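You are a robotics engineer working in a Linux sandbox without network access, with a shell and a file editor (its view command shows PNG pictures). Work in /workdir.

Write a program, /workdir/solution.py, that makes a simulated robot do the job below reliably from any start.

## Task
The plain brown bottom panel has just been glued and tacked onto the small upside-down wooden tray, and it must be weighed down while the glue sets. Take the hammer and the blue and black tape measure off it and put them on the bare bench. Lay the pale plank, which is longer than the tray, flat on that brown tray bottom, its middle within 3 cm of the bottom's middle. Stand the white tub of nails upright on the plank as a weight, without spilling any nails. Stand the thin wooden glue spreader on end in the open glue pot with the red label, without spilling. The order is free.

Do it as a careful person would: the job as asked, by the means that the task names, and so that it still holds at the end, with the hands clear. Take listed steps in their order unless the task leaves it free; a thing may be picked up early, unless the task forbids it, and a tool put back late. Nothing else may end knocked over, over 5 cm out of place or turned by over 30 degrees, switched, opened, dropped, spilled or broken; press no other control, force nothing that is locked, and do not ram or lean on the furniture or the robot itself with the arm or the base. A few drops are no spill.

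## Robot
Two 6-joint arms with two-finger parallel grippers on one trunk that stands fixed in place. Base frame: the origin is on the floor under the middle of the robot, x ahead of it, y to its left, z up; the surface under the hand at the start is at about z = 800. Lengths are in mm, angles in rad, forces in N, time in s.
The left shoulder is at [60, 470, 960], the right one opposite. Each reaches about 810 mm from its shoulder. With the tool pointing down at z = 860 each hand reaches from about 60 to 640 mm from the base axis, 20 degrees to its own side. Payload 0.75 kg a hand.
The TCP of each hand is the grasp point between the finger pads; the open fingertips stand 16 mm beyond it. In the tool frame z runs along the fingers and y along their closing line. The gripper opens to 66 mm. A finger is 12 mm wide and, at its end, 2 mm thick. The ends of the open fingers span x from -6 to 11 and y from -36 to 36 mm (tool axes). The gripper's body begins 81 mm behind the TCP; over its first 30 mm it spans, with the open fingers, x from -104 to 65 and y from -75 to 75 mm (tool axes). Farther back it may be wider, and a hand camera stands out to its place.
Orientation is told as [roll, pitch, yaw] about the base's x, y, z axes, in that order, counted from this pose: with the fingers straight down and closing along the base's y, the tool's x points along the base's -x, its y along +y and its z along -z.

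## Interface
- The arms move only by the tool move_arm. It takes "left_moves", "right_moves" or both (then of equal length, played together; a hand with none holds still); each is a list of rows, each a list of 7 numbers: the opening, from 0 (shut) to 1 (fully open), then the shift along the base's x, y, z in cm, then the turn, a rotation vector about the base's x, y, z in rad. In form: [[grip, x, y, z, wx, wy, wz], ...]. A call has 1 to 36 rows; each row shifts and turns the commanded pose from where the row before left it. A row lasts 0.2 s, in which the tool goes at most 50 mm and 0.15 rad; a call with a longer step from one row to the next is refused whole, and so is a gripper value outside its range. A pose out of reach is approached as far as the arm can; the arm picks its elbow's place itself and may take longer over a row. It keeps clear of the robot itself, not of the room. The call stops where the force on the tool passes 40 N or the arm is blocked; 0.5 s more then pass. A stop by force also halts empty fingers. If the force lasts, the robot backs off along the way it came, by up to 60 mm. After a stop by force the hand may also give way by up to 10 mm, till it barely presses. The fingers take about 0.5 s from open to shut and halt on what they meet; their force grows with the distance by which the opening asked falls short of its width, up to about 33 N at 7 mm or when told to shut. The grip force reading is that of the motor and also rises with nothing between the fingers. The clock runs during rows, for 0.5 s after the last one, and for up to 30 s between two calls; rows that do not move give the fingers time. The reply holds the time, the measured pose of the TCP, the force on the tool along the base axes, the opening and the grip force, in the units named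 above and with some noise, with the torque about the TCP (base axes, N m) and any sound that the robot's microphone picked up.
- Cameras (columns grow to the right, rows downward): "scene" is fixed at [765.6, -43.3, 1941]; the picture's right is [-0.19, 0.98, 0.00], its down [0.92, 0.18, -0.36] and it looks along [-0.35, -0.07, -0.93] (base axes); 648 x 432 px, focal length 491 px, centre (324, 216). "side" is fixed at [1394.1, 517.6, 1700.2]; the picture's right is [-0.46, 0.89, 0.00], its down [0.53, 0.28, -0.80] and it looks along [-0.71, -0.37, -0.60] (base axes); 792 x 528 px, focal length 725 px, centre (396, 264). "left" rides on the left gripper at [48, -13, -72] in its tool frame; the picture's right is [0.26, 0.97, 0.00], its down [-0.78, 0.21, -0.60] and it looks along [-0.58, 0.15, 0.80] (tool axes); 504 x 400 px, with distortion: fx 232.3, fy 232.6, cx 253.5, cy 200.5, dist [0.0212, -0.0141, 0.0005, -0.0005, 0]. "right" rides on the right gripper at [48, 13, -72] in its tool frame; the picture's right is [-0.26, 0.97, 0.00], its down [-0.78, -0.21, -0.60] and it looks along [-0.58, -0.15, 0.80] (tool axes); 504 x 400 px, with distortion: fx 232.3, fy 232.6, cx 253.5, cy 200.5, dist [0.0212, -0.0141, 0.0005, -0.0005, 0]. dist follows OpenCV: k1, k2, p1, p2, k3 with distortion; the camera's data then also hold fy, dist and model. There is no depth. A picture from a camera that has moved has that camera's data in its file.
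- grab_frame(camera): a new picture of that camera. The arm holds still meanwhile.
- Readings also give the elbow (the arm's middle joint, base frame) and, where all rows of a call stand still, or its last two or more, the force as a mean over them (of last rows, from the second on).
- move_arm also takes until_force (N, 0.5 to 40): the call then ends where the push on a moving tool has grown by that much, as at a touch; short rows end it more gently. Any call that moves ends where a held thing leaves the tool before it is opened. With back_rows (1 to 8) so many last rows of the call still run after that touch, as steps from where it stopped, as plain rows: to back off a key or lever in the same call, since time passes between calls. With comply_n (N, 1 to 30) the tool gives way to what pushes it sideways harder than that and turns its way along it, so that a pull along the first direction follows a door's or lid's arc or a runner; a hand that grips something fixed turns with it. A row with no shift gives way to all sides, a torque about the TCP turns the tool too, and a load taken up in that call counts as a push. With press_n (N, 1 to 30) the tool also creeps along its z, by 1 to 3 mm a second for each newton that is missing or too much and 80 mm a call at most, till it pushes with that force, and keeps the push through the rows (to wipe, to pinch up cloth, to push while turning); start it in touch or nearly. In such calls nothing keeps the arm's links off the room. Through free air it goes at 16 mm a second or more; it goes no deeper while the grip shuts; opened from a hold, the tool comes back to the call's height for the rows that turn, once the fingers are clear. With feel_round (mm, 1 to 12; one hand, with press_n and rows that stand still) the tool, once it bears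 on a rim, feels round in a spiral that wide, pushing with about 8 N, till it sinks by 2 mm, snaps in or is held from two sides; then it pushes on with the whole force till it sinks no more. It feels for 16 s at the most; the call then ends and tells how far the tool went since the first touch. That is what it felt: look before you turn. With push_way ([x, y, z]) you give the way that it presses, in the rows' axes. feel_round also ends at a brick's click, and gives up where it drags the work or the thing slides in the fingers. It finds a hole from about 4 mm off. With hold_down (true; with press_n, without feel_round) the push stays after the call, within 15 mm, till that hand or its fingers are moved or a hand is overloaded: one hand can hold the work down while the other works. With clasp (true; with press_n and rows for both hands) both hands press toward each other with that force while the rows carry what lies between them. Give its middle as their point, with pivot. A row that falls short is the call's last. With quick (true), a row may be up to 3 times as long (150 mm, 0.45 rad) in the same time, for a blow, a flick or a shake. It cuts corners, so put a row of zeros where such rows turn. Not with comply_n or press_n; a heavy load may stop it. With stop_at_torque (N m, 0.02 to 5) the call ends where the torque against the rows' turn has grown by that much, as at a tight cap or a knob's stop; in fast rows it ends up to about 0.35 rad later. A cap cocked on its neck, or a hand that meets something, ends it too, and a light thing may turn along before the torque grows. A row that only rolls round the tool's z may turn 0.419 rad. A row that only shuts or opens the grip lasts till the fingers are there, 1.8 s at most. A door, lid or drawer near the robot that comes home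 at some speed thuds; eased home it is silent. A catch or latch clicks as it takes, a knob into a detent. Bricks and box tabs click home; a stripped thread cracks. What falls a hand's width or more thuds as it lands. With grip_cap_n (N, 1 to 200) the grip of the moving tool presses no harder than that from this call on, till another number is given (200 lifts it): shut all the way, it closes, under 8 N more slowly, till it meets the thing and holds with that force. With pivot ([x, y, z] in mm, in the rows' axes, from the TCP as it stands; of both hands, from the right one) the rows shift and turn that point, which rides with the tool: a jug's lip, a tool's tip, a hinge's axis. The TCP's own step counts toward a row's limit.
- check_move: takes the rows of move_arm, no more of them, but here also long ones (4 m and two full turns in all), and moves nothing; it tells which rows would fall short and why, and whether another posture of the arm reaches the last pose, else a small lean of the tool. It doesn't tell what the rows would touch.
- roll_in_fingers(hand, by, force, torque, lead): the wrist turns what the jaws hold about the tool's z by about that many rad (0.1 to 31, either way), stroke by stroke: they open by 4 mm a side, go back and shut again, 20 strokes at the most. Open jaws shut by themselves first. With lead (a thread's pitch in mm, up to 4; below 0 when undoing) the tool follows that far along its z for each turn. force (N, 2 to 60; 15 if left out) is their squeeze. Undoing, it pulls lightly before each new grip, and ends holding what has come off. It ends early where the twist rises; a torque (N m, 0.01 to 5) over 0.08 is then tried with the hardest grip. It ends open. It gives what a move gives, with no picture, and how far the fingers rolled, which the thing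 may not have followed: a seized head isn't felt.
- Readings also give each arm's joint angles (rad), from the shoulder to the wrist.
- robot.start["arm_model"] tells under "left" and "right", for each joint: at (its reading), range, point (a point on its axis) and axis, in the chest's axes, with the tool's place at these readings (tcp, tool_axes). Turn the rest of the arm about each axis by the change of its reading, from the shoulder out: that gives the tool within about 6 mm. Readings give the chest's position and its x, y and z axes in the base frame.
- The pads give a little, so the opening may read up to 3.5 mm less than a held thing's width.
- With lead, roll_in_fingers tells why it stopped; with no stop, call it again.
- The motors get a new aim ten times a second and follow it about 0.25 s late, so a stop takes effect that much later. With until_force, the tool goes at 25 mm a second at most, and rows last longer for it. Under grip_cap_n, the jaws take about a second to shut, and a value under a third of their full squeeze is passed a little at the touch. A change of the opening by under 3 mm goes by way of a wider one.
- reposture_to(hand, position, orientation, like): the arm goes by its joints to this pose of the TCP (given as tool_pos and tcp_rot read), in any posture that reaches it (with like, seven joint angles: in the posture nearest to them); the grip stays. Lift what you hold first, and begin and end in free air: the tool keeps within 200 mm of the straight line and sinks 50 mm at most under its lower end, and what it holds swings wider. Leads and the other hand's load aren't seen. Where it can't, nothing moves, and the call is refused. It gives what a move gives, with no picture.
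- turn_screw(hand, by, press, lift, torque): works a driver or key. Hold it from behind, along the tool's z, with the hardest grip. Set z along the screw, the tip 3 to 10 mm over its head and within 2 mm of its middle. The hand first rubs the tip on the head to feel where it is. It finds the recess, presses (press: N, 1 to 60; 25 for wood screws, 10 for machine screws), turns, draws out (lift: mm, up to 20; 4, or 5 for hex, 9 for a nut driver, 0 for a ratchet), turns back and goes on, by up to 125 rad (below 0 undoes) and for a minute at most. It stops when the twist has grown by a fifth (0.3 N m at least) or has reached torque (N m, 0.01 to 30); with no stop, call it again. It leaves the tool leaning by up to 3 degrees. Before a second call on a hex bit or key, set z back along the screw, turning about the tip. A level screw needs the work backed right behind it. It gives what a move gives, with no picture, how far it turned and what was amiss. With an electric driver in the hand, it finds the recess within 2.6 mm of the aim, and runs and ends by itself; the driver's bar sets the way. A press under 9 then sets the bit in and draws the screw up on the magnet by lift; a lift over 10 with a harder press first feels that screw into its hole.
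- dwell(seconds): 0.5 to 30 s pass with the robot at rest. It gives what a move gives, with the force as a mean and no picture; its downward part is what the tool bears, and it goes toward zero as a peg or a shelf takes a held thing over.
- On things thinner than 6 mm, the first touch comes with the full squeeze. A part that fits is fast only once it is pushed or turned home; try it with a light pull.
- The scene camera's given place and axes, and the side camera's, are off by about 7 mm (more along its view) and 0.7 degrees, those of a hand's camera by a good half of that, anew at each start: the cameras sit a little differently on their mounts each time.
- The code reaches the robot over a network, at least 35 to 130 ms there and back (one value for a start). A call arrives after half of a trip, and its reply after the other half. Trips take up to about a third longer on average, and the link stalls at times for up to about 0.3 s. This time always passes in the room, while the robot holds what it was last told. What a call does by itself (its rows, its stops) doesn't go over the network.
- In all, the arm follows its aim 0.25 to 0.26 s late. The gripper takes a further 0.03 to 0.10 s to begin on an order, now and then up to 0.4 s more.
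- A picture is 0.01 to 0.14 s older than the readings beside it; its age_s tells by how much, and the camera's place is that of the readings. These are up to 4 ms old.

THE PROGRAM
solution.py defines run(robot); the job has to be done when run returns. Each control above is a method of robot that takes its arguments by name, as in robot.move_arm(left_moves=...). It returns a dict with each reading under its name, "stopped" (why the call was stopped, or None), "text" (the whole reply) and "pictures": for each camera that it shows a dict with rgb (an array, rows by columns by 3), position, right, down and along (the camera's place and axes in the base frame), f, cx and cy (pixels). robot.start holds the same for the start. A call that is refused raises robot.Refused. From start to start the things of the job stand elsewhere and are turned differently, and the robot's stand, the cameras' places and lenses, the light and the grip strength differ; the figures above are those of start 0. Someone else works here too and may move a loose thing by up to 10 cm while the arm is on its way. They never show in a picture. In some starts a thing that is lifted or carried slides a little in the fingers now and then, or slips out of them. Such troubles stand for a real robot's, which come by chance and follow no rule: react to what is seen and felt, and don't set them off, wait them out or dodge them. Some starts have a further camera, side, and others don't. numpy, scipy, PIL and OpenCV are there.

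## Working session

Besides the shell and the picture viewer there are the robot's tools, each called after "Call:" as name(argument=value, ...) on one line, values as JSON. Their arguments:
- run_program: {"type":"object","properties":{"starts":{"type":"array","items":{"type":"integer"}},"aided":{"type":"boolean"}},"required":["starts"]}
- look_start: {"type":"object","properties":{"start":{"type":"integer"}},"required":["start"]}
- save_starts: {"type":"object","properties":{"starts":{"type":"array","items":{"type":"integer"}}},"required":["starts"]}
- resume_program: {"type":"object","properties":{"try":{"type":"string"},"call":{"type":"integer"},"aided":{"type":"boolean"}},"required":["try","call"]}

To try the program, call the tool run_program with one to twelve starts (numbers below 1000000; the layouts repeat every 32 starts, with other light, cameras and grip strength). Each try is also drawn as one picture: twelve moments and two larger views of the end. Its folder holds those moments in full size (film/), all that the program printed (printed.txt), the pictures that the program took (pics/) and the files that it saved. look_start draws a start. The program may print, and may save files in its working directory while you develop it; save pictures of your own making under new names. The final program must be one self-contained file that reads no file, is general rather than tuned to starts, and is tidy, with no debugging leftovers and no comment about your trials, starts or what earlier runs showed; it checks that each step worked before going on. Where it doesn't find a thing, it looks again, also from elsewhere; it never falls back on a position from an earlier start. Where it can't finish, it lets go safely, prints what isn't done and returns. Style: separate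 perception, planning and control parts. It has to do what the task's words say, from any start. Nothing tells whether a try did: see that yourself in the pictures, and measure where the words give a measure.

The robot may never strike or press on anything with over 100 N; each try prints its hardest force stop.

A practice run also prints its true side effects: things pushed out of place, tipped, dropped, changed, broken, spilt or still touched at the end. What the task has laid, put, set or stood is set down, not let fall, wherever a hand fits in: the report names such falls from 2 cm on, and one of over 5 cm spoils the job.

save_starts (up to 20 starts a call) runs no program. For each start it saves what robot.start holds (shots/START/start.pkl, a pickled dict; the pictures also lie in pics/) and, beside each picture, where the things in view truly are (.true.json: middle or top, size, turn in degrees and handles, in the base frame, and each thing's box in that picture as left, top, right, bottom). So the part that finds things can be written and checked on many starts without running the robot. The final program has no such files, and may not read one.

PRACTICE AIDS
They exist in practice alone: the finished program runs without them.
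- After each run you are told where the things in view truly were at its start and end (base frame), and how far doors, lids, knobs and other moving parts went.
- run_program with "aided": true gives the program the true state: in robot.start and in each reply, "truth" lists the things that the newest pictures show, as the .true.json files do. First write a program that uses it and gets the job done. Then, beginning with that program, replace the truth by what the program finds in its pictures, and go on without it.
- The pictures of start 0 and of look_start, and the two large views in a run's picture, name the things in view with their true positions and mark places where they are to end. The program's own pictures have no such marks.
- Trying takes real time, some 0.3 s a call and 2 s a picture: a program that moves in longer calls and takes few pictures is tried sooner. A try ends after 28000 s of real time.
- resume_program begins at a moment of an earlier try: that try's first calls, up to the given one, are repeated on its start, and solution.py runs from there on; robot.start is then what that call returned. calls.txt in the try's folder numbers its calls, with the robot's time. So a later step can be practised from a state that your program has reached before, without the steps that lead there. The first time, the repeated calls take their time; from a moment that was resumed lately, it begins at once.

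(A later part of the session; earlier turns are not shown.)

```bash
cd /workdir && cat src/g_plan.py
```

```text
from f_arm import *


class Options(NamedTuple):
    """Poses to choose from, each with a cost."""
    poses: np.ndarray
    costs: np.ndarray

    @classmethod
    def of(cls, pairs):
        poses, costs = zip(*pairs)
        return cls(np.array(poses), np.array(costs, float))

    def best(self, count):
        order = np.argsort(self.costs)[:count]
        order = order[np.isfinite(self.costs[order])]
        return Options(self.poses[order], self.costs[order])


class Handling(NamedTuple):
    """How a kind of thing is taken hold of."""
    grasps: Options       # tool poses in the thing's frame
    width: tuple          # what the opening reads with the thing held
    opening: float        # the opening before and after
    standoff: float       # how far the hand backs off to be clear of it
    speed: float          # mm a row with the thing held


def grasp(tips, azimuth, lean, tilt, opening):
    """A tool pose with the fingertips at a point, or as near as they get above the surface.

    The hand's camera faces the azimuth, the fingers lean that way and tilt across it.
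    """
    rotation = about(Z, azimuth) @ about(X, tilt) @ about(Y, -lean) @ TOOL_DOWN
    pose = frame(rotation, tips - rotation @ FINGERTIPS)
    return shift(max(0, 2.5 - apply(pose, finger_skin(opening))[:, 2].min()) * Z) @ pose


ALL_TURNS = frame(about(Z, np.radians(range(0, 360, 15))))
LEANS = np.radians([-28, -20, -10, 0, 10, 20, 28, 34, 40])


def cross_grasps(holds, opening, tilts, skews=(0,)):
    """Grasps across a thing. A hold is a point for the fingertips, the way the thing runs there, and a cost."""
    return Options.of(
        (grasp(tips, way + end + skew, lean, tilt, opening), cost + 2 * lean ** 2 + 8 * abs(tilt) + 3 * abs(skew))
        for (tips, way, cost), end, lean, tilt, skew in product(holds, (0, np.pi), LEANS, tilts, skews))


def hammer_grasps(side):
    """Grasps near the hammer's centre of mass: on the neck of the handle, or on the blunt end of the head."""
    holds = [((x, 0, 0), 0, (x - 26) / 12) for x in (26, 33, 42, 54)] + [((0, -28 * side, 0), np.pi / 2, 1.2)]
    return cross_grasps(holds, 48, (0, -0.1, 0.1), (0, -0.2, 0.2, -0.4, 0.4))


def plank_grasps():
    holds = [((x, 0, height), 0, abs(x) / 20 + height / 10 - 0.5) for x, height in product(range(-45, 46, 15), (5, 10))]
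    return cross_grasps(holds, 66, (0, -0.07, 0.07, -0.14, 0.14, -0.2, 0.2))


def rim_grasps(depth=27.0):
    radius = TUB_WALL - TUB_SLOPE * depth
    return Options.of(
        (grasp(about(Z, angle) @ (radius, 0, TUB.height - depth), angle + way * np.pi / 2, lean, way * TUB_SLOPE, 26),
         3 * lean ** 2) for angle, way, lean in product(np.radians(range(0, 360, 15)), (1, -1), LEANS))


def spreader_grasps():
    """Grasps on the clean end, leaning so that the hand stays above the pot when the spreader hangs upright."""
    leans = [(0, 30, 0), (0, 20, 0.3), (0, 10, 0.9), (0, 0, 1.6), (0, -12, 2.6),
             (np.pi, -25, 1.5), (np.pi, -12, 2), (np.pi, 0, 2.5), (np.pi, 12, 3)]
    return Options.of((grasp((x, 0, 0), azimuth + skew, np.radians(lean), tilt, 40), cost + more + 3 * abs(skew) + 8 * abs(tilt))
                      for (x, cost), (azimuth, lean, more), skew, tilt
                      in product([(-42, 0), (-32, 0.6), (-58, 0.4), (-78, 1)], leans, (0, -0.25, 0.25), (0, -0.15, 0.15)))


HANDLING = {
    TAPE: Handling(cross_grasps([((x, 0, 27), 0, abs(x) / 20) for x in (-8, 0, 8)], 58, (0, -0.1, 0.1), (0, -0.2, 0.2)),
                   (26, 38), 58, 62, 22),
    HAMMERS[0]: Handling(hammer_grasps(1), (15, 33), 48, 50, 20),
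    HAMMERS[1]: Handling(hammer_grasps(-1), (15, 33), 48, 50, 20),
    PLANK: Handling(plank_grasps(),
                    (47, 59), 66, 45, 20),
    TUB: Handling(rim_grasps(), (-1, 9), 26, 55, 14),
    SPREADER: Handling(spreader_grasps(), (9, 22), 40, 45, 22)}


class Goal(NamedTuple):
    """Where a thing may be set down."""
    places: Options
    hover: float = 24.0           # the height from which it is lowered there
    upright: bool = True          # whether it stays level on the way


def bench_goal(world, thing, arms, reserved=(), shunned=()):
    """Bare bench near a thing, within reach of these arms and out of the way of what is still to be done."""
    shape = thing.shape
    turns = np.radians(range(0, 360, 15) if shape.period else [0])
    poses = frame(about(Z, heading(thing.pose) + turns), level_grid((280, -700), (760, 700), 15).reshape(-1, 1, 3))
    poses = poses[world.room(apply(poses, [shape.middle])[..., 0, :]) > 20]
    costs = length(poses[:, :2, 3] - thing.place[:2]) / 150 + 0.4 * np.abs(wrapped(heading(poses) - heading(thing.pose)))
    for arm in arms:
        distance = length(poses[:, :2, 3] - arm.shoulder[:2])
        costs += 4 * ramp(distance, 520, 740) + ramp(distance, 330, 230)
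    for place, radius in shunned:
        costs += 3 * ramp(length(apply(poses, [shape.middle])[:, 0, :2] - place), radius + 60, radius - 60)
    for other in (world.things[name] for name in ('nail tub', 'glue pot') if name in world.things and name != thing.name):
        way = np.linspace(apply(thing.pose, [shape.middle])[0], apply(poses, [shape.middle])[:, 0], 12)
        costs += 3 * ramp(length((way - other.place)[..., :2]).min(0) - other.shape.radius, 60, 10)
    outline = shape.skin[np.unique(np.round(shape.skin / (20, 20, 40)), axis=0, return_index=True)[1]]
    room = world.room(apply(poses, outline[outline[:, 2] < 25])).min(-1)
    poses, costs = Options(poses, np.where(room > 12, costs + ramp(room, 40, 12), np.inf)).best(2500)
    for other in [other for other in world.things.values() if other.name != thing.name] + list(reserved):
        gaps = clearance(poses, outline, other.bodies)
        costs += np.where(gaps > 12, 0.5 * ramp(gaps, 35, 12), np.inf)
        if other.name in ('plank', 'nail tub', 'glue spreader') and other.place[2] < BENCH + 10:
            costs += 3 * ramp(gaps, 15 + 0.7 * shape.height, 12)
    if not shape.period:
        poses, costs = Options(poses, costs).best(60)
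        return Goal(Options((poses[:, None] @ ALL_TURNS).reshape(-1, 4, 4), np.repeat(costs, len(ALL_TURNS))))
    return Goal(Options(poses, costs).best(500))


def plank_room(world):
    """The plank as it is to lie on the tray, and the space below it."""
    return [Thing(PLANK, raised(world.things['tray'].pose, height)) for height in (11, TRAY.height)]


def aside_goal(world, thing, arm):
    """A place on the bare bench that leaves room for the plank on the tray, and for the hammer if that is to follow."""
    reserved = plank_room(world)
    shared = [(arm.shoulder[:2] * (1, -1), 700)]
    hammer = world.things.get('hammer', thing)
    if hammer.name != thing.name and world.support(hammer):
        reserved += [Thing(hammer.shape, pose) for pose in bench_goal(world, hammer, [arm], reserved, shared).places.poses[:1]]
    return bench_goal(world, thing, [arm], reserved, shared)


def plank_goal(world, thing, arm):
    """On the tray's middle, along it where that is possible, and clear of what stands beside the tray."""
    poses, costs = Options.of(
        (world.things['tray'].pose @ frame(about(Z, end + skew), (x, y, TRAY.height)), 5 * abs(skew) + np.hypot(x, y) / 8)
        for end, skew, (x, y) in product((0, np.pi), np.radians([0, -7, 7, -14, 14, -22, 22, -30, 30]),
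                                         [(0, 0), (10, 0), (-10, 0), (0, 10), (0, -10)]))
    gaps = clearance(poses, PLANK.skin, world.bodies('plank', 'tray'))
    return Goal(Options(poses, np.where(gaps > 12, costs + ramp(gaps, 25, 12), np.inf)).best(len(poses)))


def tub_goal(world, thing, arm):
    plank = world.things['plank']
    middle = (inverse(plank.pose) @ world.things['tray'].pose)[0, 3]
    return Goal(Options.of((plank.pose @ shift((middle + x, 0, PLANK.height)) @ turned, abs(x) / 12)
                           for x, turned in product(range(-24, 25, 12), ALL_TURNS)))


def pot_goal(world, thing, arm):
    tip = world.things['glue pot'].place + POT_FLOOR * Z
    return Goal(Options.of((frame(about(Z, angle) @ about(Y, np.pi / 2), tip) @ shift(-SPREADER_TIP), 0)
                           for angle in np.radians(range(0, 360, 10))), POT.height + 20, False)


def clearance(poses, points, bodies):
    """For each tool pose, the least distance of points that ride with the tool from the bodies."""
    places = apply(poses, points)
    result = np.full(len(poses), 60.0)
    for body in bodies:
        near = ((places.min(1) < body.high + 40) & (places.max(1) > body.low - 40)).all(-1)
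        if near.any():
            result[near] = np.minimum(result[near], body.distance(places[near]).min(-1))
    return result


def backed(poses, distance):
    return poses @ shift(-distance * Z)


def raised(poses, height):
    return shift(height * Z) @ poses


class Leg(NamedTuple):
    """A move to a pose, either straight or along the arc that the joints make."""
    end: np.ndarray
    by_joints: bool = False

    def path(self, arm, start):
        way = difference(start, self.end)
        count = int(max(length(way[:3]) / 12, length(way[3:]) / 0.06)) + 2
        if not self.by_joints:
            return blend(start, self.end, count)
        first, last = arm.joints(start), arm.joints(self.end)
        return arm.links(np.linspace(first, last, max(count, int(np.abs(last - first).max() / 0.06))))[0]


class Planner:
    """Chooses grasps, places and clear ways for one arm among the known things."""

    def __init__(self, arm, world):
        self.arm, self.world = arm, world

    def reachable(self, path):
        turns = np.abs(np.diff(self.arm.joints(path), axis=0))
        return np.isfinite(self.arm.strain(path[1:])).all() and turns.max() < 0.4

    def route(self, start, end, opening, load=None, upright=False):
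        """The lowest clear way between two poses in free air, with a load given in the tool's frame."""
        bodies = FURNITURE + self.world.bodies(load.name if load else '')
        points = np.concatenate([PALM_SKIN, finger_skin(opening)] + ([apply(load.pose, load.shape.skin)] if load else []))
        margin = min(20, clearance(np.array([start, end]), points, bodies).min() - 3)
        low, high = sorted((start[2, 3], end[2, 3]))
        for level in np.r_[np.arange(low, high - 10, 50), high + np.array([0, 15, 30, 50, 75, 105, 140])]:
            first, last = (raised(pose, max(0, level - pose[2, 3])) for pose in (start, end))
            legs = [Leg(first), Leg(last, not upright), Leg(end)]
            paths = [leg.path(self.arm, pose) for leg, pose in zip(legs, (start, first, last))]
            if all(map(self.reachable, paths)) and clearance(np.concatenate(paths), points, bodies).min() > margin:
                return [leg for leg, path in zip(legs, paths) if not np.allclose(path[0], path[-1], atol=0.01)]
        return None

    def crowding(self, poses, thing):
        """A cost for going in to these tool poses round a thing, and out again; infinite if the hand would touch."""
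        handling = HANDLING[thing.shape]
        fingers = finger_skin(handling.opening)
        beside = [body for body in FURNITURE + self.world.bodies(thing.name) if body.high[2] > thing.place[2] + 3]
        beneath = [body for body in FURNITURE + self.world.bodies(thing.name) if body not in beside]
        gaps = np.min([np.minimum(clearance(stage, fingers, beside),
                                  clearance(stage, PALM_SKIN, beside + beneath + thing.bodies) - 5)
                       for stage in (backed(poses, share * handling.standoff) for share in (0, 0.5, 1))], 0)
        return np.where(gaps > 1.5, ramp(gaps, 20, 8) + 4 * ramp(gaps, 8, 1.5), np.inf)

    def grasps(self, thing):
        """The workable grasps of a thing, as tool poses in its frame."""
        handling = HANDLING[thing.shape]
        poses = thing.pose @ handling.grasps.poses
        costs = handling.grasps.costs + np.max([self.arm.strain(stage) for stage in (
            poses, backed(poses, handling.standoff), raised(poses, 30))], 0)
        poses, costs = Options(poses, costs).best(400)
        if len(poses) and thing.shape is not TUB:
            for share in (0, 0.3, 0.6):
                gaps = clearance(backed(poses, share * handling.standoff), finger_skin(handling.opening), thing.bodies)
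                costs[gaps < 2.5] = np.inf
        if len(poses):
            costs += self.crowding(poses, thing)
        return Options(inverse(thing.pose) @ poses, costs).best(60)

    def deliveries(self, shape, starts, holds, goal):
        """Workable ways to take a thing to its goal, the best first.

        starts are the tool's poses once it is lifted, holds the tool's poses in the thing's frame.
        Yields (cost, index of the hold, place, route to above the place).
        """
        if not len(goal.places.poses):
            return
        handling = HANDLING[shape]
        ends = goal.places.poses @ holds[:, None]
        hovers = raised(ends, goal.hover)
        travel = length(self.arm.joints(hovers) - self.arm.joints(starts.poses)[:, None])
        costs = starts.costs[:, None] + goal.places.costs + 0.3 * travel + np.maximum(*map(self.arm.strain, (ends, hovers)))
        checked = routed = 0
        for flat in np.argsort(costs, axis=None):
            i, j = np.unravel_index(flat, costs.shape)
            checked += 1
            if not np.isfinite(costs[i, j]) or checked > 600 or routed > 30:
                return
            placed = Thing(shape, goal.places.poses[j])
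            cost = costs[i, j] + self.crowding(ends[i, j][None], placed)[0]
            if np.isfinite(cost + self.arm.strain(backed(ends[i, j], handling.standoff))):
                routed += 1
                load = Thing(shape, inverse(holds[i]))
                route = self.route(starts.poses[i], hovers[i, j], handling.width[1], load, goal.upright)
                if route is not None:
                    yield cost, i, placed, route

    def transfer(self, thing, goal):
        """The cheapest of the first few plans that take a thing to its goal: (cost, grasp), or None."""
        grasps = self.grasps(thing)
        if not len(grasps.poses):
            return None
        lifted = Options(raised(thing.pose @ grasps.poses, LIFT), grasps.costs)
        plans = [(cost, grasps.poses[i]) for cost, i, _, _ in
                 islice(self.deliveries(thing.shape, lifted, aligned(thing.shape, grasps.poses), goal), 4)]
        return min(plans, key=lambda plan: plan[0], default=None)


LIFT = 24.0


def aligned(shape, grasps):
    """Grasps as they turn out once the fingers have squared a flat-sided thing."""
    if shape is TUB:
        return grasps
    closing = grasps[..., :3, 1]
    square = turn(np.cross(closing, np.round(closing)))
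    tips = grasps[..., :3, :3] @ FINGERTIPS + grasps[..., :3, 3]
    return shift(tips) @ frame(square) @ shift(-tips) @ grasps


class Plan(NamedTuple):
    cost: float
    side: str
    grasp: np.ndarray
    goal: Callable                # gives the goal from the world as it then is


def best_plan(planners, thing, goal_for):
    """The cheapest plan of either arm. goal_for(world, thing, arm) gives the goal."""
    plans = []
    for planner in planners:
        found = planner.transfer(thing, goal_for(planner.world, thing, planner.arm))
        if found:
            plans.append(Plan(found[0], planner.arm.side, found[1], goal_for))
    return min(plans, key=lambda plan: plan.cost, default=None)


def plan_step(planners, thing, goal_for):
    """Plan to take a thing to its goal; or, if that is hard, to a spot on the bench from which it is easy."""
    best = best_plan(planners, thing, goal_for)
    if goal_for is aside_goal or (best and best.cost < 4):
        return best
    world, tried = planners[0].world, []
    reserved = [] if thing.shape is PLANK else plank_room(world)
    for pose in bench_goal(world, thing, [planner.arm for planner in planners], reserved).places.poses:
        if len(tried) == 8 or any(length(pose[:2, 3] - other) < 50 for other in tried + [thing.place[:2]]):
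            continue
        tried.append(pose[:2, 3])
        second = best_plan(planners, Thing(thing.shape, pose), goal_for)
        first = second and best_plan(planners, thing, partial(spot_goal, pose))
        if first and (not best or first.cost + second.cost + 1 < best.cost):
            best = first._replace(cost=first.cost + second.cost + 1)
    return best


def spot_goal(pose, world, thing, arm):
    return Goal(Options.of((pose @ turned, 0) for turned in ALL_TURNS[:1 if thing.shape.period else None]))
```

```bash
cd /workdir && cat src/h_control.py src/i_job.py src/z_debug.py tools/build.py
```

```text
from g_plan import *


# ======================================================================================
# Control
# ======================================================================================

class Setback(Exception):
    """A step went otherwise than planned."""


class Rig:
    """The robot's two hands and its scene camera."""

    def __init__(self, robot, world):
        self.robot, self.world, self.readings = robot, world, robot.start
        self.hands = {side: Hand(self, side) for side in ('left', 'right')}

    def picture(self, camera):
        return View(self.robot.grab_frame(camera=camera)['pictures'][camera])

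    def scene(self):
        view = self.picture('scene')
        for hand in self.hands.values():
            view.block(hand.bodies(), 10)
        return view


class Hand:
    """One arm with its gripper and its camera. Poses are true ones, unless they are called readings."""

    FAST, SLOW = 34.0, 9.0

    def __init__(self, rig, side):
        self.rig, self.world, self.side = rig, rig.world, side
        self.arm = Arm(rig.robot.start, side)
        self.planner = Planner(self.arm, rig.world)
        self.given_mount = inverse(self.reading) @ View(rig.robot.start['pictures'][side]).pose
        self.mount = None
        self.grip = 1.0
        self.load = None

    def read(self, name):
        return np.asarray(self.rig.readings[f'{self.side}_{name}'], float)

    @property
    def reading(self):
        return frame(Rotation.from_euler('xyz', self.read('tcp_rot')).as_matrix() @ TOOL_DOWN, self.read('tool_pos'))

    @property
    def pose(self):
        return self.arm.true(self.reading)

    @property
    def opening(self):
        return float(self.read('opening'))

    def bodies(self):
        joints = self.arm.links(self.arm.joints(self.pose))[1]
        cube = box(*[(-32, 32)] * 3)
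        links = [Solid(np.r_[start + cube, end + cube]) for start, end in (joints[1:3], joints[2:4])]
        return links + [body.at(self.pose) for body in PALM + finger_bodies(self.opening)]

    def hold(self, load):
        """Note what the hand holds, in the tool's frame, and keep the world up to date with it."""
        self.load = load
        if load:
            self.world.things[load.name] = Thing(load.shape, self.pose @ load.pose)

    def send(self, steps):
        """Play steps of the tool with the present grip."""
        rows = [[float(self.grip), *map(float, step[:3] / 10), *map(float, step[3:])] for step in steps]
        for first in range(0, len(rows), 36):
            self.rig.readings = self.rig.robot.move_arm(**{f'{self.side}_moves': rows[first:first + 36]})
            self.hold(self.load)
            if self.rig.readings['stopped']:
                raise Setback(f"the {self.side} arm stopped: {self.rig.readings['stopped']}")

    def move(self, leg, speed):
        """Go along a leg at a speed in mm a row, starting and ending gently."""
        readings = self.arm.reading(leg.path(self.arm, self.pose))
        steps = difference(readings[:-1], readings[1:])
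        clock = np.r_[0, np.cumsum(np.maximum(length(steps[:, :3]), 280 * length(steps[:, 3:])) / speed + 1e-9)]
        count = int(clock[-1]) + (3 if clock[-1] > 2 else 1)
        paces = np.minimum(np.minimum(np.arange(count), np.arange(count)[::-1]) + 1, 2.5)
        places = np.interp(np.r_[0, np.cumsum(paces)] / paces.sum() * clock[-1], clock, np.arange(len(clock)))
        index = np.minimum(places.astype(int), len(steps) - 1)
        poses = moved(readings[index], steps[index] * (places - index)[:, None])
        self.send(difference(poses[:-1], poses[1:]))

    def settle(self, pose, tolerance, tries=3):
        """Make up for the soft joints' lag till the tool is within a tolerance of a pose."""
        for _ in range(tries):
            miss = difference(self.pose, pose)
            if max(length(miss[:3]), 80 * length(miss[3:])) < tolerance:
                break
            self.move(Leg(pose), self.SLOW)

    def follow(self, route, speed):
        for leg in route:
            self.move(leg, speed)
            self.settle(leg.end, 6, 1)

    def set_opening(self, opening):
        self.grip = opening / FULL_OPENING
        self.send(np.zeros((2, 6)))

    def look(self):
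        """Take a picture, find from the bench in it where the hand truly is, and return the view."""
        view = self.rig.picture(self.side)
        reading = view.pose @ inverse(self.given_mount)
        if self.mount is None and self.opening > FULL_OPENING - 2:
            self.mount = locate_mount(view, self.given_mount, self.opening)
        mount = self.given_mount if self.mount is None else self.mount
        tool = self.arm.true(reading)
        view.pose = tool @ mount
        view.block([body.at(tool) for body in finger_bodies(self.opening + bool(self.load))], 2)
        covariance = self.world.map.locate(view, self.world.bodies(), np.clip(3 * self.arm.doubt(reading), 18, 75))
        if covariance is not None:
            tool = view.pose @ inverse(mount)
            lever = np.eye(6)
            lever[:3, 3:] = np.cross(tool[:3, 3] - view.eye, np.eye(3))
            unsure = np.diag((STEP_SCALE * 4 * (self.mount is None)) ** 2)
            self.arm.learn(reading, tool, lever @ covariance @ lever.T + unsure)
            view.pose = self.arm.true(reading) @ mount
        if self.load:
            self.world.things[self.load.name] = Thing(self.load.shape, view.pose @ inverse(mount) @ self.load.pose)
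        view.tool = view.pose @ inverse(mount)
        return view

    def travel(self, pose):
        """Take the empty hand to a pose in free air."""
        route = self.planner.route(self.pose, pose, self.opening)
        if route is None:
            raise Setback(f'no clear way for the {self.side} hand')
        self.follow(route, self.FAST)

    def take(self, thing, grasp):
        """From before a grasp, go in, shut the fingers, and lift the thing a little."""
        handling, pose = HANDLING[thing.shape], thing.pose @ grasp
        self.settle(backed(pose, handling.standoff - 8), 2.5)
        for distance in (18, 6):
            self.move(Leg(backed(pose, distance)), self.SLOW)
        self.settle(pose, 1.5, 2)
        self.set_opening(0)
        if not handling.width[0] < self.opening < handling.width[1]:
            raise Setback(f'the fingers missed the {thing.name}')
        hold = aligned(thing.shape, grasp)
        self.hold(Thing(thing.shape, inverse(hold)))
        lifted = raised(self.pose, LIFT)
        self.move(Leg(lifted), self.SLOW)
        self.settle(lifted, 4, 2)

    def lower(self, pose):
        """Bring the load down to where the tool has this pose, and on till the load is borne."""
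        for height in (16, 9):
            self.move(Leg(raised(pose, height)), self.SLOW)
        start, stalled = self.pose[2, 3], 0
        for _ in range(16):
            before = self.pose[2, 3]
            self.send([-3 * np.r_[Z, 0, 0, 0]])
            stalled = stalled + 1 if before - self.pose[2, 3] < 1.2 else 0
            if stalled == 2:
                break

    def release(self):
        """Let go of the load and draw the hand back from it."""
        handling = HANDLING[self.load.shape]
        self.load = None
        self.set_opening(handling.opening)
        self.withdraw(handling.standoff)

    def withdraw(self, distance):
        clear = backed(self.pose, distance)
        self.move(Leg(clear), 1.5 * self.SLOW)
        self.settle(clear, 5, 1)
from h_control import *


# ======================================================================================
# The job
# ======================================================================================

def station(side, x, y, z, yaw):
    """A pose with the fingers down, given for the left hand and mirrored for the right."""
    sign = 1 if side == 'left' else -1
    return frame(about(Z, sign * yaw) @ TOOL_DOWN, (x, sign * y, z))


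PARKED = (130, 770, 1120, 1.2)
LOOKOUTS = [(330, 470, 1070, 0), (330, 400, 1100, -1.2)]


class Job:

    def __init__(self, robot):
        self.world = World()
        self.rig = Rig(robot, self.world)
        self.hands = list(self.rig.hands.values())

    def park(self, hand):
        hand.grip = 1.0
        hand.travel(station(hand.side, *PARKED))

    def first_survey(self):
        for hand in self.hands:
            hand.follow([Leg(station(hand.side, 330, 470, 1120, 0)), Leg(station(hand.side, *PARKED), True)], hand.FAST)
        scene = self.rig.scene()
        self.world.find(SHAPES, [scene])
        self.world.chart(scene)
        views = [scene]
        for hand in self.hands:
            for lookout in LOOKOUTS:
                hand.travel(station(hand.side, *lookout))
                views.append(hand.look())
            self.park(hand)
        self.world.find(SHAPES, views)
        self.world.chart(scene)

    def survey(self):
        scene = self.rig.scene()
        lost = self.world.track(SHAPES, [scene], True)
        self.world.find(lost, [scene])
        self.world.chart(scene)

    def inspect(self, hand, views):
        """Find how the load sits in the hand."""
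        name, tool = hand.load.name, views[0].tool
        thing, support = fit(views[:1], self.world.things[name], self.world.bodies(name), (4, 1.5, 4, 0.06, 0.08, 0.04),
                             tool @ shift(FINGERTIPS), 0.002)
        hand.hold(Thing(thing.shape, inverse(tool) @ thing.pose))
        return support

    def transfer(self, name, goal_for):
        world = self.world
        thing = world.things[name]
        plan = plan_step([hand.planner for hand in self.hands], thing, goal_for)
        hand, handling = self.rig.hands[plan.side], HANDLING[thing.shape]
        hand.travel(backed(thing.pose @ plan.grasp, handling.standoff))
        views = [hand.look(), self.rig.scene()]
        lost = world.track(SHAPES, views)
        hand.set_opening(handling.opening)
        hand.take(world.things[name], plan.grasp)
        self.inspect(hand, [hand.look()])
        goal = plan.goal(world, thing, hand.arm)
        starts = Options(hand.pose[None], np.zeros(1))
        _, _, placed, route = min(islice(hand.planner.deliveries(thing.shape, starts, inverse(hand.load.pose)[None], goal), 4),
                                  key=lambda option: option[0])
        hand.follow(route, handling.speed)
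        views = [hand.look(), self.rig.scene()]
        self.inspect(hand, views)
        pose = placed.pose @ inverse(hand.load.pose)
        hand.settle(raised(pose, goal.hover), 2.5)
        hand.lower(pose)
        hand.release()
        world.things[name] = placed
        hand.look()
        self.park(hand)
        return plan.goal is goal_for

    def run(self):
        self.first_survey()
        for name, goal_for in (('tape measure', aside_goal), ('hammer', aside_goal), ('plank', plank_goal),
                               ('nail tub', tub_goal), ('glue spreader', pot_goal)):
            while not self.transfer(name, goal_for):
                self.survey()
            if name != 'glue spreader':
                self.survey()


def run(robot):
    Job(robot).run()


# ---------------- development only ----------------
import pickle, time, traceback
np.set_printoptions(suppress=True, linewidth=200, precision=1)
_LOG = []
_CLOCK = [0.0]


class _Recorder:
    def __init__(self, robot):
        self._robot, self.start, self.Refused = robot, robot.start, robot.Refused
        _LOG.append(('start', {}, robot.start))

    def __getattr__(self, name):
        def call(**kw):
            reply = getattr(self._robot, name)(**kw)
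            _LOG.append((name, kw, reply))
            _CLOCK[0] = reply.get('time_s', _CLOCK[0])
            return reply
        return call


def _say(*a):
    print(f'[{len(_LOG) - 1} t{_CLOCK[0]:.0f}]', *a)


def _six(d):
    return np.r_[d[:3], np.degrees(d[3:])]


def _wrap(owner, name, after):
    inner = getattr(owner, name) if owner else globals()[name]

    def outer(*a, **k):
        result = inner(*a, **k)
        after(result, *a, **k)
        return result
    setattr(owner, name, outer) if owner else globals().__setitem__(name, outer)


def _truth(name):
    for _, _, reply in _LOG[::-1]:
        if 'truth' in reply:
            for t in reply['truth']:
                if t['name'] == name and 'centre' in t:
                    return f"TRUE {t['centre']} yaw {t['yaw']} tilt {t.get('tilt')} z {t.get('foot_top_z')}"
            break
    return ''


def _place(t):
    return f'{t.name[:9]} {apply(t.pose, [t.shape.middle])[0].round()} {np.degrees(heading(t.pose)):.0f}'


_wrap(Hand, 'send', lambda r, h, steps: _say('   send', h.side[0], len(steps), _six(np.sum(steps, 0)), '->', h.pose[:3, 3], 'F', h.read('contact_force'), 'open', h.opening))
_wrap(Arm, 'learn', lambda r, arm, reading, true, cov: _say('  learn', arm.side[0], _six(difference(reading, true)), 'left over', _six(difference(arm.true(reading), true))))
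_wrap(BenchMap, 'locate', lambda r, *a: r is None and _say('  locate FAILED'))
_wrap(None, 'locate_mount', lambda r, v, m, o: _say('  mount', None if r is None else _six(difference(m, r))))
_wrap(World, 'find', lambda r, w, names, views: names and _say('find', [_place(w.things[n]) if n in w.things else n + ' MISSING' for n in names]))
_wrap(World, 'track', lambda r, w, names, views, *a: _say('track lost', r, [_place(t) for t in w.things.values()]))
_wrap(None, 'plan_step', lambda r, p, t, g: _say('PLAN', t.name, r and (r.side, round(r.cost, 1), 'tips', apply(r.grasp, [FINGERTIPS])[0], 'z', r.grasp[:3, 2] * 10, 'direct', r.goal is g)))
_wrap(Hand, 'take', lambda r, h, t, g: _say('TAKEN', t.name, 'open', h.opening, 'grip', h.read('grasp_force')))
_wrap(Hand, 'lower', lambda r, h, pose: _say('LOWERED', _six(difference(pose, h.pose)), _place(h.world.things[h.load.name])))
_inspect = Job.inspect


def _inspect2(self, hand, views):
    before = hand.load
    result = _inspect(self, hand, views)
    if hand.load:
        t = self.world.things[hand.load.name]
        at = shift(-FINGERTIPS)
        d = at @ hand.load.pose @ inverse(before.pose) @ inverse(at)
        _say('INSPECT', result, 'change', _six(difference(np.eye(4), d)), _place(t), 'tilt', round(np.degrees(np.arccos(t.pose[2, 2])), 1), _truth(t.name))
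    return result


Job.inspect = _inspect2
_run = run


def run(robot):
    try:
        _run(_Recorder(robot))
    except Exception:
        traceback.print_exc()
    _say('cpu', round(time.process_time()))
    if not getattr(robot, 'replay', False):
        pickle.dump(_LOG, open('log.pkl', 'wb'))
import glob,re,sys
parts=[]
for f in sorted(glob.glob('/workdir/src/*.py')):
    if 'z_debug' in f and 'final' in sys.argv: continue
    s=re.sub(r'^from [a-z]_\w+ import \*\n','',open(f).read(),flags=re.M)
    parts.append(s.strip('\n')+'\n')
open('/workdir/solution.py','w').write('\n\n'.join(parts))
print(sum(p.count('\n') for p in parts),'lines')
```

```bash
cd /workdir && cat tools/data.py tools/det0.py tools/plan0.py tools/mont.py; ls runs/011_start2 runs/011_start2/film | head -50; cat runs/011_start2/printed.txt | grep -v "send\|learn" | cut -c1-260
```

```text
import sys,pickle,json,glob,os; sys.path[:0]=['/workdir/src','/workdir/tools']
import numpy as np
from mont import mont
NAMES={'tray':'tray bottom','hammer':'hammer','tape':'tape measure','plank':'plank','tub':'nail tub','pot':'glue pot','spreader':'glue spreader'}
def starts(): return sorted(int(s) for s in os.listdir('/workdir/shots'))
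def load(s):
    d=pickle.load(open(f'/workdir/shots/{s}/start.pkl','rb')); th={}
    for f in sorted(glob.glob(f'/workdir/shots/{s}/pics/*.true.json')):
        for t in json.load(open(f))['things']:
            if 'centre' in t: th[t['name']]=t
            elif t['name']!='glue pot': th[t['name']]=dict(t,centre=t['top'])
    return d,th
from data import *
from c_view import *
import time
from multiprocessing import Pool
cv2.setNumThreads(1)
SH={'tray':TRAY,'hammer':HAMMERS[0],'tape':TAPE,'plank':PLANK,'tub':TUB,'pot':POT,'spreader':SPREADER}
def true_thing(n,t):
    sh=SH[n]; foot=852 if n in('hammer','tape') else 800
    yaw=np.radians(t['yaw'])+(np.pi if n in('hammer','spreader') else 0); R=about(Z,yaw)
    p=np.array(t['centre'])-R@sh.middle; p[2]=foot
    return Thing(sh,frame(R,p))
def one(s):
    d,th=load(s); v=View(d['pictures']['scene']); out=[]
    dark=cv2.morphologyEx((v.rgb.max(2)<100).astype(np.uint8),cv2.MORPH_OPEN,np.ones((5,5)))
    n_,lab,st,_=cv2.connectedComponentsWithStats(dark); arm=(st[lab,4]>2500)&(lab>0); arm=cv2.dilate(arm.astype(np.uint8),np.ones((9,9))).astype(np.float32)
    T={n:true_thing(n,th[NAMES[n]]) for n in SH if NAMES[n] in th}
    for n in sys.argv[1:]:
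        if n not in T: continue
        tt=T[n]; occ=sample(arm,v.project(apply(tt.pose,tt.shape.skin))).mean()
        t0=time.time()
        C=candidates(v,SH[n],tt.place[2],(220,-700),(800,750),6); t1=time.time(); R=[]
        for p in C:
            t,sup=fit_resting([v],Thing(SH[n],p),[]); lk=likeness(v,t,[])
            e=length(t.place-tt.place); ey=abs(wrapped(heading(t.pose)-heading(tt.pose),SH[n].period)) if SH[n].period else 0
            R.append((e<45 and ey<0.2,sup,lk if lk is not None else -1,t.place-tt.place,np.degrees(ey),t.place))
        out.append((s,n,occ,R,t1-t0,time.time()-t1))
    return out
if __name__=='__main__':
    res=sum(Pool(2).map(one,starts()),[])
    pickle.dump(res,open('/tmp/det.pkl','wb'))
    for n in sys.argv[1:]:
        rr=[r for r in res if r[1]==n and r[2]<0.03]; good=[];bad=[]
        for s,_,occ,R,a,b in rr:
            g=[r for r in R if r[0]]; w=[r for r in R if not r[0]]
            if not g: print(n,s,'MISSED',[(r[3].round(),round(r[4])) for r in R[:2]]); continue
            g=max(g,key=lambda r:r[1]+r[2]/2); good.append((g[1],g[2],g[4],s))
            if w: w=max(w,key=lambda r:r[1]+r[2]/2); bad.append((w[1],w[2],g[1]+g[2]/2-w[1]-w[2]/2,s,*w[5][:2]))
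        good=np.array(good);bad=np.array(bad).reshape(-1,6); pc=lambda a:np.percentile(a,[0,5,50,95,100]).round(2)
        print(n,len(rr),'time',np.mean([r[4:] for r in rr],0).round(2),'\n  good sup',pc(good[:,0]),'like',pc(good[:,1]),'yawerr',pc(good[:,2]))
        if len(bad): print('  bad  sup',pc(bad[:,0]),'like',pc(bad[:,1]),'margin',pc(bad[:,2])); print('  worst',[tuple(float(round(x,2)) for x in b) for b in bad[np.argsort(bad[:,2])[:3]]])
from det0 import *
from g_plan import *
np.set_printoptions(suppress=True,linewidth=170,precision=1)
def rpose(r,h): return frame(Rotation.from_euler('xyz',r[h+'_tcp_rot']).as_matrix()@TOOL_DOWN, r[h+'_tool_pos'])
def one(s):
    d,th=load(s); w=World()
    for k in range(1,8):
        if all(v in th for v in NAMES.values()): break
        for s2 in starts():
            if s2%32==s%32: th={**load(s2)[1],**th}
    w.things={t.name:t for t in (true_thing(n,th[NAMES[n]]) for n in SH if NAMES[n] in th)}
    bare=np.zeros(World.ROOM_GRID.shape[:2],np.uint8); G=World.ROOM_GRID; bare[(G[...,0]>th['concrete bench']['top'][0]-680+5)&(G[...,1]>-510)&(G[...,1]<620)&(length(G[...,:2]-(618,-380))>50)]=1
    B0=bare
    w._room=5*cv2.distanceTransform(bare,cv2.DIST_L2,5)
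    T0=list(w.things.values()); relays=[]
    P=[Planner(Arm(d,h),w) for h in('left','right')]; msg=f'{s:3d}'
    for n,g in (('tape measure',aside_goal),('hammer',aside_goal),('plank',plank_goal),('nail tub',tub_goal),('glue spreader',pot_goal)):
      for k in range(3):
        t0=time.time()
        if n not in w.things or (g is pot_goal and 'glue pot' not in w.things): msg+=' | ?'; break
        bare=B0.copy()
        for t in w.things.values(): bare[np.min([b.distance(G+Z*(t.place[2]-800+t.shape.height*.6)) for b in t.bodies],0)<6]=0
        w._room=5*cv2.distanceTransform(bare,cv2.DIST_L2,5)
        t=w.things[n]; pl=plan_step(P,t,g)
        if not pl:
            msg+=f' | {n[:5]} NONE {[len(p.grasps(t).poses) for p in P]} {t.place[:2].round()} {np.degrees(heading(t.pose)):.0f}'; w.things[n]=Thing(t.shape,g(w,t,P[1].arm).places.poses[0]); break
        p=P[pl.side=='right']; G_=pl.grasp; st=Options(raised(t.pose@G_[None],LIFT),np.zeros(1))
        c2,_,placed,route=next(p.deliveries(t.shape,st,aligned(t.shape,G_[None]),pl.goal(w,t,p.arm)))
        lean=np.degrees(np.arcsin(-G_[2,0])); tilt=np.degrees(np.arcsin(G_[2,1])); top=max(l.end[2,3] for l in route)-(t.pose@G_)[2,3]
        msg+=f' {"+" if k else "|"} {p.arm.side[0]}{pl.cost:.1f} l{lean:.0f}'+(f' t{abs(tilt):.0f} x{(G_@np.r_[FINGERTIPS,1])[0]:.0f}' if t.shape is not TUB else '')+(f' h{top:.0f}' if 97<top<260 else '')+(f' {placed.place[:2].round()}' if n=='hammer' or pl.goal is not g else '')+(f' {time.time()-t0:.0f}s' if time.time()-t0>6 else '')
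        w.things[n]=placed
        if pl.goal is g: break
        relays.append(placed)
    im=np.full((300,620,3),60,np.uint8); im[cv2.warpAffine(B0,np.float32([[2.5,0,-165],[0,2.5,-25]]),(620,300))>0]=140
    px=lambda p:((p[:,1::-1]+(620,-200))/2).astype(np.int32)
    for L,c in ((T0,(0,255,255)),(w.things.values(),(0,0,255))):
        for t in L:
            for b in t.bodies: cv2.polylines(im,[cv2.convexHull(px(b.corners))],True,c,1)
    for t in relays: cv2.polylines(im,[cv2.convexHull(px(t.bodies[0].corners))],True,(255,0,0),1)
    return msg,im,s
if __name__=='__main__':
    R=Pool(2).map(one,[int(a) for a in sys.argv[1:]] or range(32))
    for m,_,_ in R: print(m)
    mont([r[1] for r in R[:12]],3,'/workdir/view/plan.png',0.8,labels=[r[2] for r in R])
import cv2,sys,numpy as np
def mont(files,cols,out,scale=1.0,labels=None):
    ims=[cv2.imread(f) if isinstance(f,str) else f for f in files]
    h=max(i.shape[0] for i in ims); w=max(i.shape[1] for i in ims)
    rows=(len(ims)+cols-1)//cols
    M=np.zeros((rows*h,cols*w,3),np.uint8)
    for k,i in enumerate(ims):
        i=i.copy()
        if labels: cv2.putText(i,str(labels[k]),(5,20),0,0.7,(0,255,255),2)
        M[k//cols*h:k//cols*h+i.shape[0],k%cols*w:k%cols*w+i.shape[1]]=i
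    if scale!=1: M=cv2.resize(M,None,fx=scale,fy=scale,interpolation=cv2.INTER_AREA if scale<1 else cv2.INTER_CUBIC)
    cv2.imwrite(out,M)
runs/011_start2:
calls.txt
film
film.png
pics
printed.txt
solution.py

runs/011_start2/film:
00_0s.png
01_27s.png
02_68s.png
03_89s.png
04_118s.png
05_140s.png
06_170s.png
07_209s.png
08_240s.png
09_284s.png
10_340s.png
11_391s.png
[7 t14] find ['tray [ 506. -150.  826.] 90', 'plank [ 259. -136.  810.] 90', 'nail tub [528. 137. 827.] 0', 'tape meas [ 456. -210.  886.] 89', 'hammer [ 533. -198.  864.] -89', 'glue pot [319. 198. 858.] 0', 'glue spre [404. 372. 804.] -170']
[10 t28]   mount [ 0.7 -0.7  0.7  0.1  0.1 -0. ]
[15 t41]   mount [-2.5 -0.3 -0.1  0.2  0.  -0.3]
[18 t50] find ['tray [ 507. -150.  826.] 90', 'plank [ 262. -136.  810.] 90', 'nail tub [527. 137. 827.] 0', 'tape meas [ 457. -207.  886.] 91', 'hammer [ 532. -196.  864.] -90', 'glue pot [317. 199. 858.] 0', 'glue spre [404. 371. 804.] -170']
[18 t50] PLAN tape measure ('right', np.float64(1.3), 'tips', array([ 0., -0., 27.]), 'z', array([  0.,   0., -10.]), 'direct', True)
[22 t68] track lost [] ['tray [ 506. -150.  826.] 90', 'plank [ 262. -135.  810.] 90', 'nail tub [528. 137. 827.] 0', 'tape meas [ 458. -209.  886.] 89', 'hammer [ 533. -197.  864.] -89', 'glue pot [320. 198. 858.] 0', 'glue spre [403. 371. 804.] -170']
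[33 t82] TAKEN tape measure open 31.6 grip 32.9
[34 t82] INSPECT 0.7839941382408142 change [-3.4 -1.5  2.9  1.5  9.5  0.4] tape meas [ 459. -214.  907.] 89 tilt 9.6 TRUE [464.0, -205.0, 909.0] yaw 90.0 tilt 1 z [875.0, 943.0]
[39 t88]   locate FAILED
[40 t88] INSPECT 0.7572070956230164 change [-0.3 -0.2  0.3  0.2  1.6  0.2] tape meas [ 353. -238.  853.] 91 tilt 1.2 TRUE [358.0, -229.0, 855.0] yaw 92.0 tilt 10 z [815.0, 894.0]
[47 t94] LOWERED [ 0.9  1.3  3.2  0.  -0.6  0.4] tape meas [ 356. -234.  837.] 92
[54 t107] track lost [] ['tray [ 506. -150.  826.] 90', 'plank [ 259. -135.  810.] 90', 'nail tub [527. 137. 827.] 0', 'tape meas [ 355. -235.  834.] 90', 'hammer [ 532. -199.  864.] -90', 'glue pot [318. 199. 858.] 0', 'glue spre [403. 371. 804.] -170']
[54 t107] PLAN hammer ('right', np.float64(2.9), 'tips', array([26. ,  0. ,  4.2]), 'z', array([-3.4, -0. , -9.4]), 'direct', True)
[57 t118] track lost [] ['tray [ 506. -149.  826.] 90', 'plank [ 261. -134.  810.] 90', 'nail tub [528. 137. 827.] 0', 'tape meas [ 355. -236.  834.] 88', 'hammer [ 534. -197.  864.] -90', 'glue pot [320. 199. 858.] 0', 'glue spre [403. 371. 804.] -170']
[67 t131] TAKEN hammer open 24.7 grip 32.4
[68 t131]   locate FAILED
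[68 t131] INSPECT 0.7705478668212891 change [-2.2 -1.2 -0.4  3.4 -1.   0.9] hammer [ 533. -197.  878.] -90 tilt 4.0 TRUE [535.0, -192.0, 878.0] yaw 90.0 tilt 0 z [865.0, 890.0]
[73 t140]   locate FAILED
[74 t140] INSPECT 0.6781526207923889 change [ 0.   0.   0.1  0.2 -0.6 -0. ] hammer [ 377. -438.  836.] -90 tilt 0.5 TRUE [380.0, -433.0, 834.0] yaw 90.0 tilt 4 z [816.0, 851.0]
[83 t147] LOWERED [ 1.8  1.3 -1.3  1.3 -0.6  0. ] hammer [ 380. -437.  809.] -90
[87 t152]   locate FAILED
[90 t157] track lost [] ['tray [ 506. -150.  826.] 90', 'plank [ 259. -135.  810.] 90', 'nail tub [527. 137. 827.] 0', 'tape meas [ 355. -235.  834.] 87', 'hammer [ 383. -437.  812.] -90', 'glue pot [319. 198. 858.] 0', 'glue spre [403. 371. 805.] -170']
[90 t157] PLAN plank ('right', np.float64(1.8), 'tips', array([ 0. , -0. ,  5.7]), 'z', array([ 1.7,  0.7, -9.8]), 'direct', True)
[95 t169] track lost [] ['tray [ 506. -150.  826.] 90', 'plank [ 262. -135.  810.] 90', 'nail tub [527. 137. 827.] 0', 'tape meas [ 356. -233.  834.] 84', 'hammer [ 383. -437.  812.] -90', 'glue pot [318. 199. 858.] 0', 'glue spre [403. 371. 805.] -170']
[103 t180] TAKEN plank open 53.9 grip 32.6
[104 t180] INSPECT 0.5820541381835938 change [-3.5  1.6 -3.6 -0.4 -0.   1.1] plank [ 261. -131.  836.] 89 tilt 4.8 TRUE [269.0, -131.0, 834.0] yaw 90.0 tilt 1 z [822.0, 846.0]
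[109 t187]   locate FAILED
[110 t187] INSPECT 0.7028182744979858 change [ 1.2  0.1 -0.3 -8.3 -0.9  0.9] plank [ 508. -150.  890.] 91 tilt 8.0 TRUE [513.0, -148.0, 887.0] yaw 91.0 tilt 5 z [872.0, 903.0]
[120 t197] LOWERED [-0.2  0.7  8.7  0.9 -1.1 -0.2] plank [ 506. -149.  871.] 90
[127 t209] track lost [] ['tray [ 506. -150.  826.] 90', 'plank [ 509. -150.  862.] 89', 'nail tub [528. 137. 827.] 0', 'tape meas [ 355. -230.  833.] 87', 'hammer [ 383. -437.  812.] -90', 'glue pot [318. 199. 858.] 0', 'glue spre [403. 371. 804.] -170']
[127 t209] PLAN nail tub ('left', np.float64(1.3), 'tips', array([-59.5, -15.9,  27. ]), 'z', array([ 2.1,  0.6, -9.8]), 'direct', False)
[130 t227] track lost [] ['tray [ 506. -150.  826.] 90', 'plank [ 509. -149.  862.] 89', 'nail tub [527. 137. 827.] 0', 'tape meas [ 355. -231.  833.] 87', 'hammer [ 383. -437.  812.] -90', 'glue pot [318. 199. 858.] 0', 'glue spre [403. 371. 804.] -170']
[140 t240] TAKEN nail tub open 2.5 grip 32.4
[141 t240]   locate FAILED
[141 t240] INSPECT 0.6263787746429443 change [ 2.2 -1.1  7.8  1.4 -2.2 -0.3] nail tub [529. 137. 844.] -0 tilt 2.7 TRUE [532.0, 140.0, 853.0] yaw 144.0 tilt 1 z [825.0, 882.0]
[147 t248]   locate FAILED
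[148 t248] INSPECT 0.6816782951354979 change [ 1.6 -0.5  0.4 -0.9  0.9  1.8] nail tub [369.  49. 858.] -16 tilt 1.1 TRUE [373.0, 52.0, 866.0] yaw 130.0 tilt 2 z [836.0, 896.0]
[161 t258] LOWERED [ 1.  -1.2 -8.1 -0.7 -0.4 -0.1] nail tub [371.  48. 819.] -15
[165 t263]   locate FAILED
[168 t272] track lost [] ['tray [ 506. -150.  826.] 90', 'plank [ 509. -150.  862.] 89', 'nail tub [371.  49. 827.] -15', 'tape meas [ 356. -231.  833.] 87', 'hammer [ 383. -437.  812.] -90', 'glue pot [319. 199. 858.] 0', 'glue spre [403. 371. 805.] -170']
[168 t272] PLAN nail tub ('right', np.float64(0.1), 'tips', array([-53.3, -30.8,  27. ]), 'z', array([ 1.9,  1.1, -9.8]), 'direct', True)
[171 t283] track lost [] ['tray [ 506. -150.  826.] 90', 'plank [ 509. -150.  862.] 89', 'nail tub [372.  49. 827.] -15', 'tape meas [ 355. -231.  833.] 87', 'hammer [ 383. -437.  812.] -90', 'glue pot [318. 201. 858.] 0', 'glue spre [403. 371. 805.] -170']
[181 t295] TAKEN nail tub open 2.7 grip 33.3
[182 t295]   locate FAILED
[182 t295] INSPECT 0.7091075778007507 change [-0.4  0.  -2.9 -5.2  3.   1.6] nail tub [373.  47. 846.] -17 tilt 6.0 TRUE [377.0, 50.0, 853.0] yaw 128.0 tilt 1 z [825.0, 882.0]
[185 t302]   locate FAILED
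[186 t302] INSPECT 0.6318215727806091 change [-3.  -0.9  7.9 -0.6 -2.   2.5] nail tub [ 510. -145.  918.] -47 tilt 2.4 TRUE [511.0, -142.0, 928.0] yaw 100.0 tilt 8 z [889.0, 967.0]
[202 t316] LOWERED [-0.9  1.5 -5.7  1.6 -1.3  0.3] nail tub [ 509. -147.  894.] -45
[206 t320]   locate FAILED
[209 t328] track lost [] ['tray [ 506. -150.  826.] 90', 'plank [ 509. -150.  862.] 89', 'nail tub [ 506. -147.  899.] -46', 'tape meas [ 355. -230.  833.] 87', 'hammer [ 383. -437.  812.] -90', 'glue pot [317. 200. 858.] 0', 'glue spre [403. 371. 805.] -170']
[209 t328] PLAN glue spreader ('left', np.float64(1.8), 'tips', array([-42. ,  -0. ,   4.2]), 'z', array([ 3.3,  0.8, -9.4]), 'direct', True)
[212 t340] track lost [] ['tray [ 506. -150.  826.] 90', 'plank [ 509. -150.  862.] 89', 'nail tub [ 506. -147.  899.] -46', 'tape meas [ 355. -230.  833.] 86', 'hammer [ 383. -437.  812.] -90', 'glue pot [318. 199. 858.] 0', 'glue spre [403. 372. 804.] -170']
[221 t350] TAKEN glue spreader open 13.4 grip 32.7
[222 t350]   locate FAILED
[222 t350] INSPECT 0.5199092626571655 change [-4.8  1.8  4.5 -0.2 -5.3  1.5] glue spre [402. 358. 828.] -158 tilt 6.0 TRUE [410.0, 362.0, 829.0] yaw 24.0 tilt 2 z [823.0, 834.0]
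[226 t362]   locate FAILED
[227 t362] INSPECT 0.7413703203201294 change [ 1.2  1.4  5.1 -3.6  5.9  0.2] glue spre [ 325.  202. 1048.] 42 tilt 98.0 TRUE [318.0, 200.0, 1050.0] yaw -142.0 tilt 99 z [947.0, 1154.0]
[238 t376] LOWERED [ 2.   0.5 -5.9  0.1 -0.7 -0. ] glue spre [320. 199. 903.] 5
[245 t391] cpu 63
```

View /workdir/start0/pics/000_scene.png

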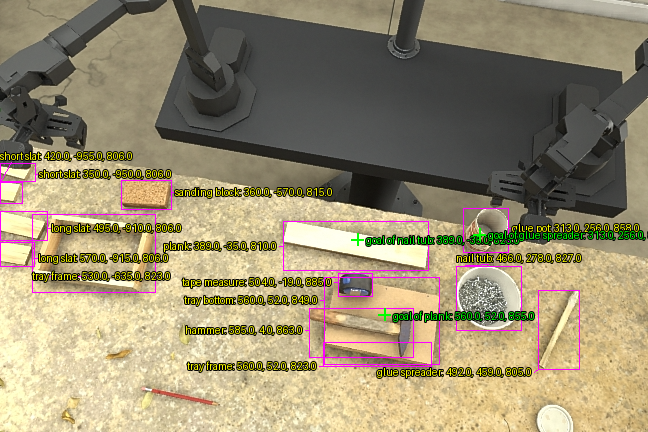

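```bash
cd /workdir && ls -la runs/011_start2 runs/011_start3 runs/011_start10 runs/010_start17; ls runs/011_start2/pics | head -20; ls runs/011_start2/pics | wc -l; cat runs/011_start2/pics/034_right.json; cat runs/011_start2/pics/034_right.true.json | head -c 1500; head -20 runs/011_start2/calls.txt | cut -c1-200; tail -5 runs/011_start2/printed.txt | cut -c1-300
```

```text
runs/010_start17:
total 24372
drwxr-xr-x  4 agent agent     4096 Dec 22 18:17 .
drwxr-xr-x 16 agent agent     4096 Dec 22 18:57 ..
-rw-r--r--  1 agent agent     1148 Jan  1  1970 calls.txt
drwxr-xr-x  2 agent agent     4096 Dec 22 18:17 film
-rw-r--r--  1 agent agent  1756921 Jan  1  1970 film.png
-rw-r--r--  1 agent agent 23167986 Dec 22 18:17 log.pkl
drwxr-xr-x  2 agent agent     4096 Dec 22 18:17 pics
-rw-r--r--  1 agent agent        0 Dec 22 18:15 printed.txt
-rw-r--r--  1 agent agent     5605 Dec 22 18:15 solution.py

runs/011_start10:
total 1840
drwxr-xr-x  4 agent agent    4096 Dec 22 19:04 .
drwxr-xr-x 16 agent agent    4096 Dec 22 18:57 ..
-rw-r--r--  1 agent agent    4017 Jan  1  1970 calls.txt
drwxr-xr-x  2 agent agent    4096 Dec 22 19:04 film
-rw-r--r--  1 agent agent 1759552 Jan  1  1970 film.png
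drwxr-xr-x  2 agent agent    4096 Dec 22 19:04 pics
-rw-r--r--  1 agent agent   24378 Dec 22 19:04 printed.txt
-rw-r--r--  1 agent agent   74148 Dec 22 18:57 solution.py

runs/011_start2:
total 1864
drwxr-xr-x  4 agent agent    4096 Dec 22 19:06 .
drwxr-xr-x 16 agent agent    4096 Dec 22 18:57 ..
-rw-r--r--  1 agent agent    5075 Jan  1  1970 calls.txt
drwxr-xr-x  2 agent agent    4096 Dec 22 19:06 film
-rw-r--r--  1 agent agent 1772250 Jan  1  1970 film.png
drwxr-xr-x  2 agent agent    4096 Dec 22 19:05 pics
-rw-r--r--  1 agent agent   30472 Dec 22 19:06 printed.txt
-rw-r--r--  1 agent agent   74148 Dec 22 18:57 solution.py

runs/011_start3:
total 1744
drwxr-xr-x  4 agent agent    4096 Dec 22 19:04 .
drwxr-xr-x 16 agent agent    4096 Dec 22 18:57 ..
-rw-r--r--  1 agent agent    4307 Jan  1  1970 calls.txt
drwxr-xr-x  2 agent agent    4096 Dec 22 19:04 film
-rw-r--r--  1 agent agent 1651808 Jan  1  1970 film.png
drwxr-xr-x  2 agent agent    4096 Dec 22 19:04 pics
-rw-r--r--  1 agent agent   26246 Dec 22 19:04 printed.txt
-rw-r--r--  1 agent agent   74148 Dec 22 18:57 solution.py
000_left.json
000_left.png
000_right.json
000_right.png
000_scene.json
000_scene.png
000_side.json
000_side.png
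009_scene.json
009_scene.png
013_left.json
013_left.png
015_left.json
015_left.png
019_right.json
019_right.png
022_right.json
022_right.png
028_right.json
028_right.png
100
1 3.2 s move_arm
2 6.7 s move_arm
3 7.5 s move_arm
4 10.2 s move_arm
5 13.6 s move_arm
6 14.4 s move_arm
7 14.5 s grab_frame
8 27.4 s move_arm
9 28.1 s move_arm
10 28.2 s grab_frame
11 31.7 s move_arm
12 31.8 s grab_frame
13 37.2 s move_arm
14 40.6 s move_arm
15 40.7 s grab_frame
16 44.5 s move_arm
17 44.5 s grab_frame
18 50.1 s move_arm
19 66.6 s move_arm
20 67.6 s move_arm
[242 t381]    send l 7 [  1.8  -1.4 150.3   0.1  -0.3  -0.8] -> [ 262.1  159.7 1095.9] F [ 0.8 -2.  -8.4] open 65.9
[243 t382]    send l 2 [ 0.6  6.9 13.9 -2.5 -0.5 -0. ] -> [ 261.1  166.3 1111.9] F [  0.6 -12.   -0.8] open 65.9
[244 t390]    send l 34 [-132.5  607.2   11.4  -44.9  -43.2  203.1] -> [ 132.1  778.  1120.8] F [ 0.9  1.7 -6.6] open 65.9
[245 t391]    send l 2 [-2.1 -7.9 -0.6  1.6 -1.2 -1.9] -> [ 130.5  770.8 1124.5] F [ 4.7 14.5  9.9] open 65.9
[245 t391] cpu 63cat: runs/011_start2/pics/034_right.json: No such file or directory
cat: runs/011_start2/pics/034_right.true.json: No such file or directory
```

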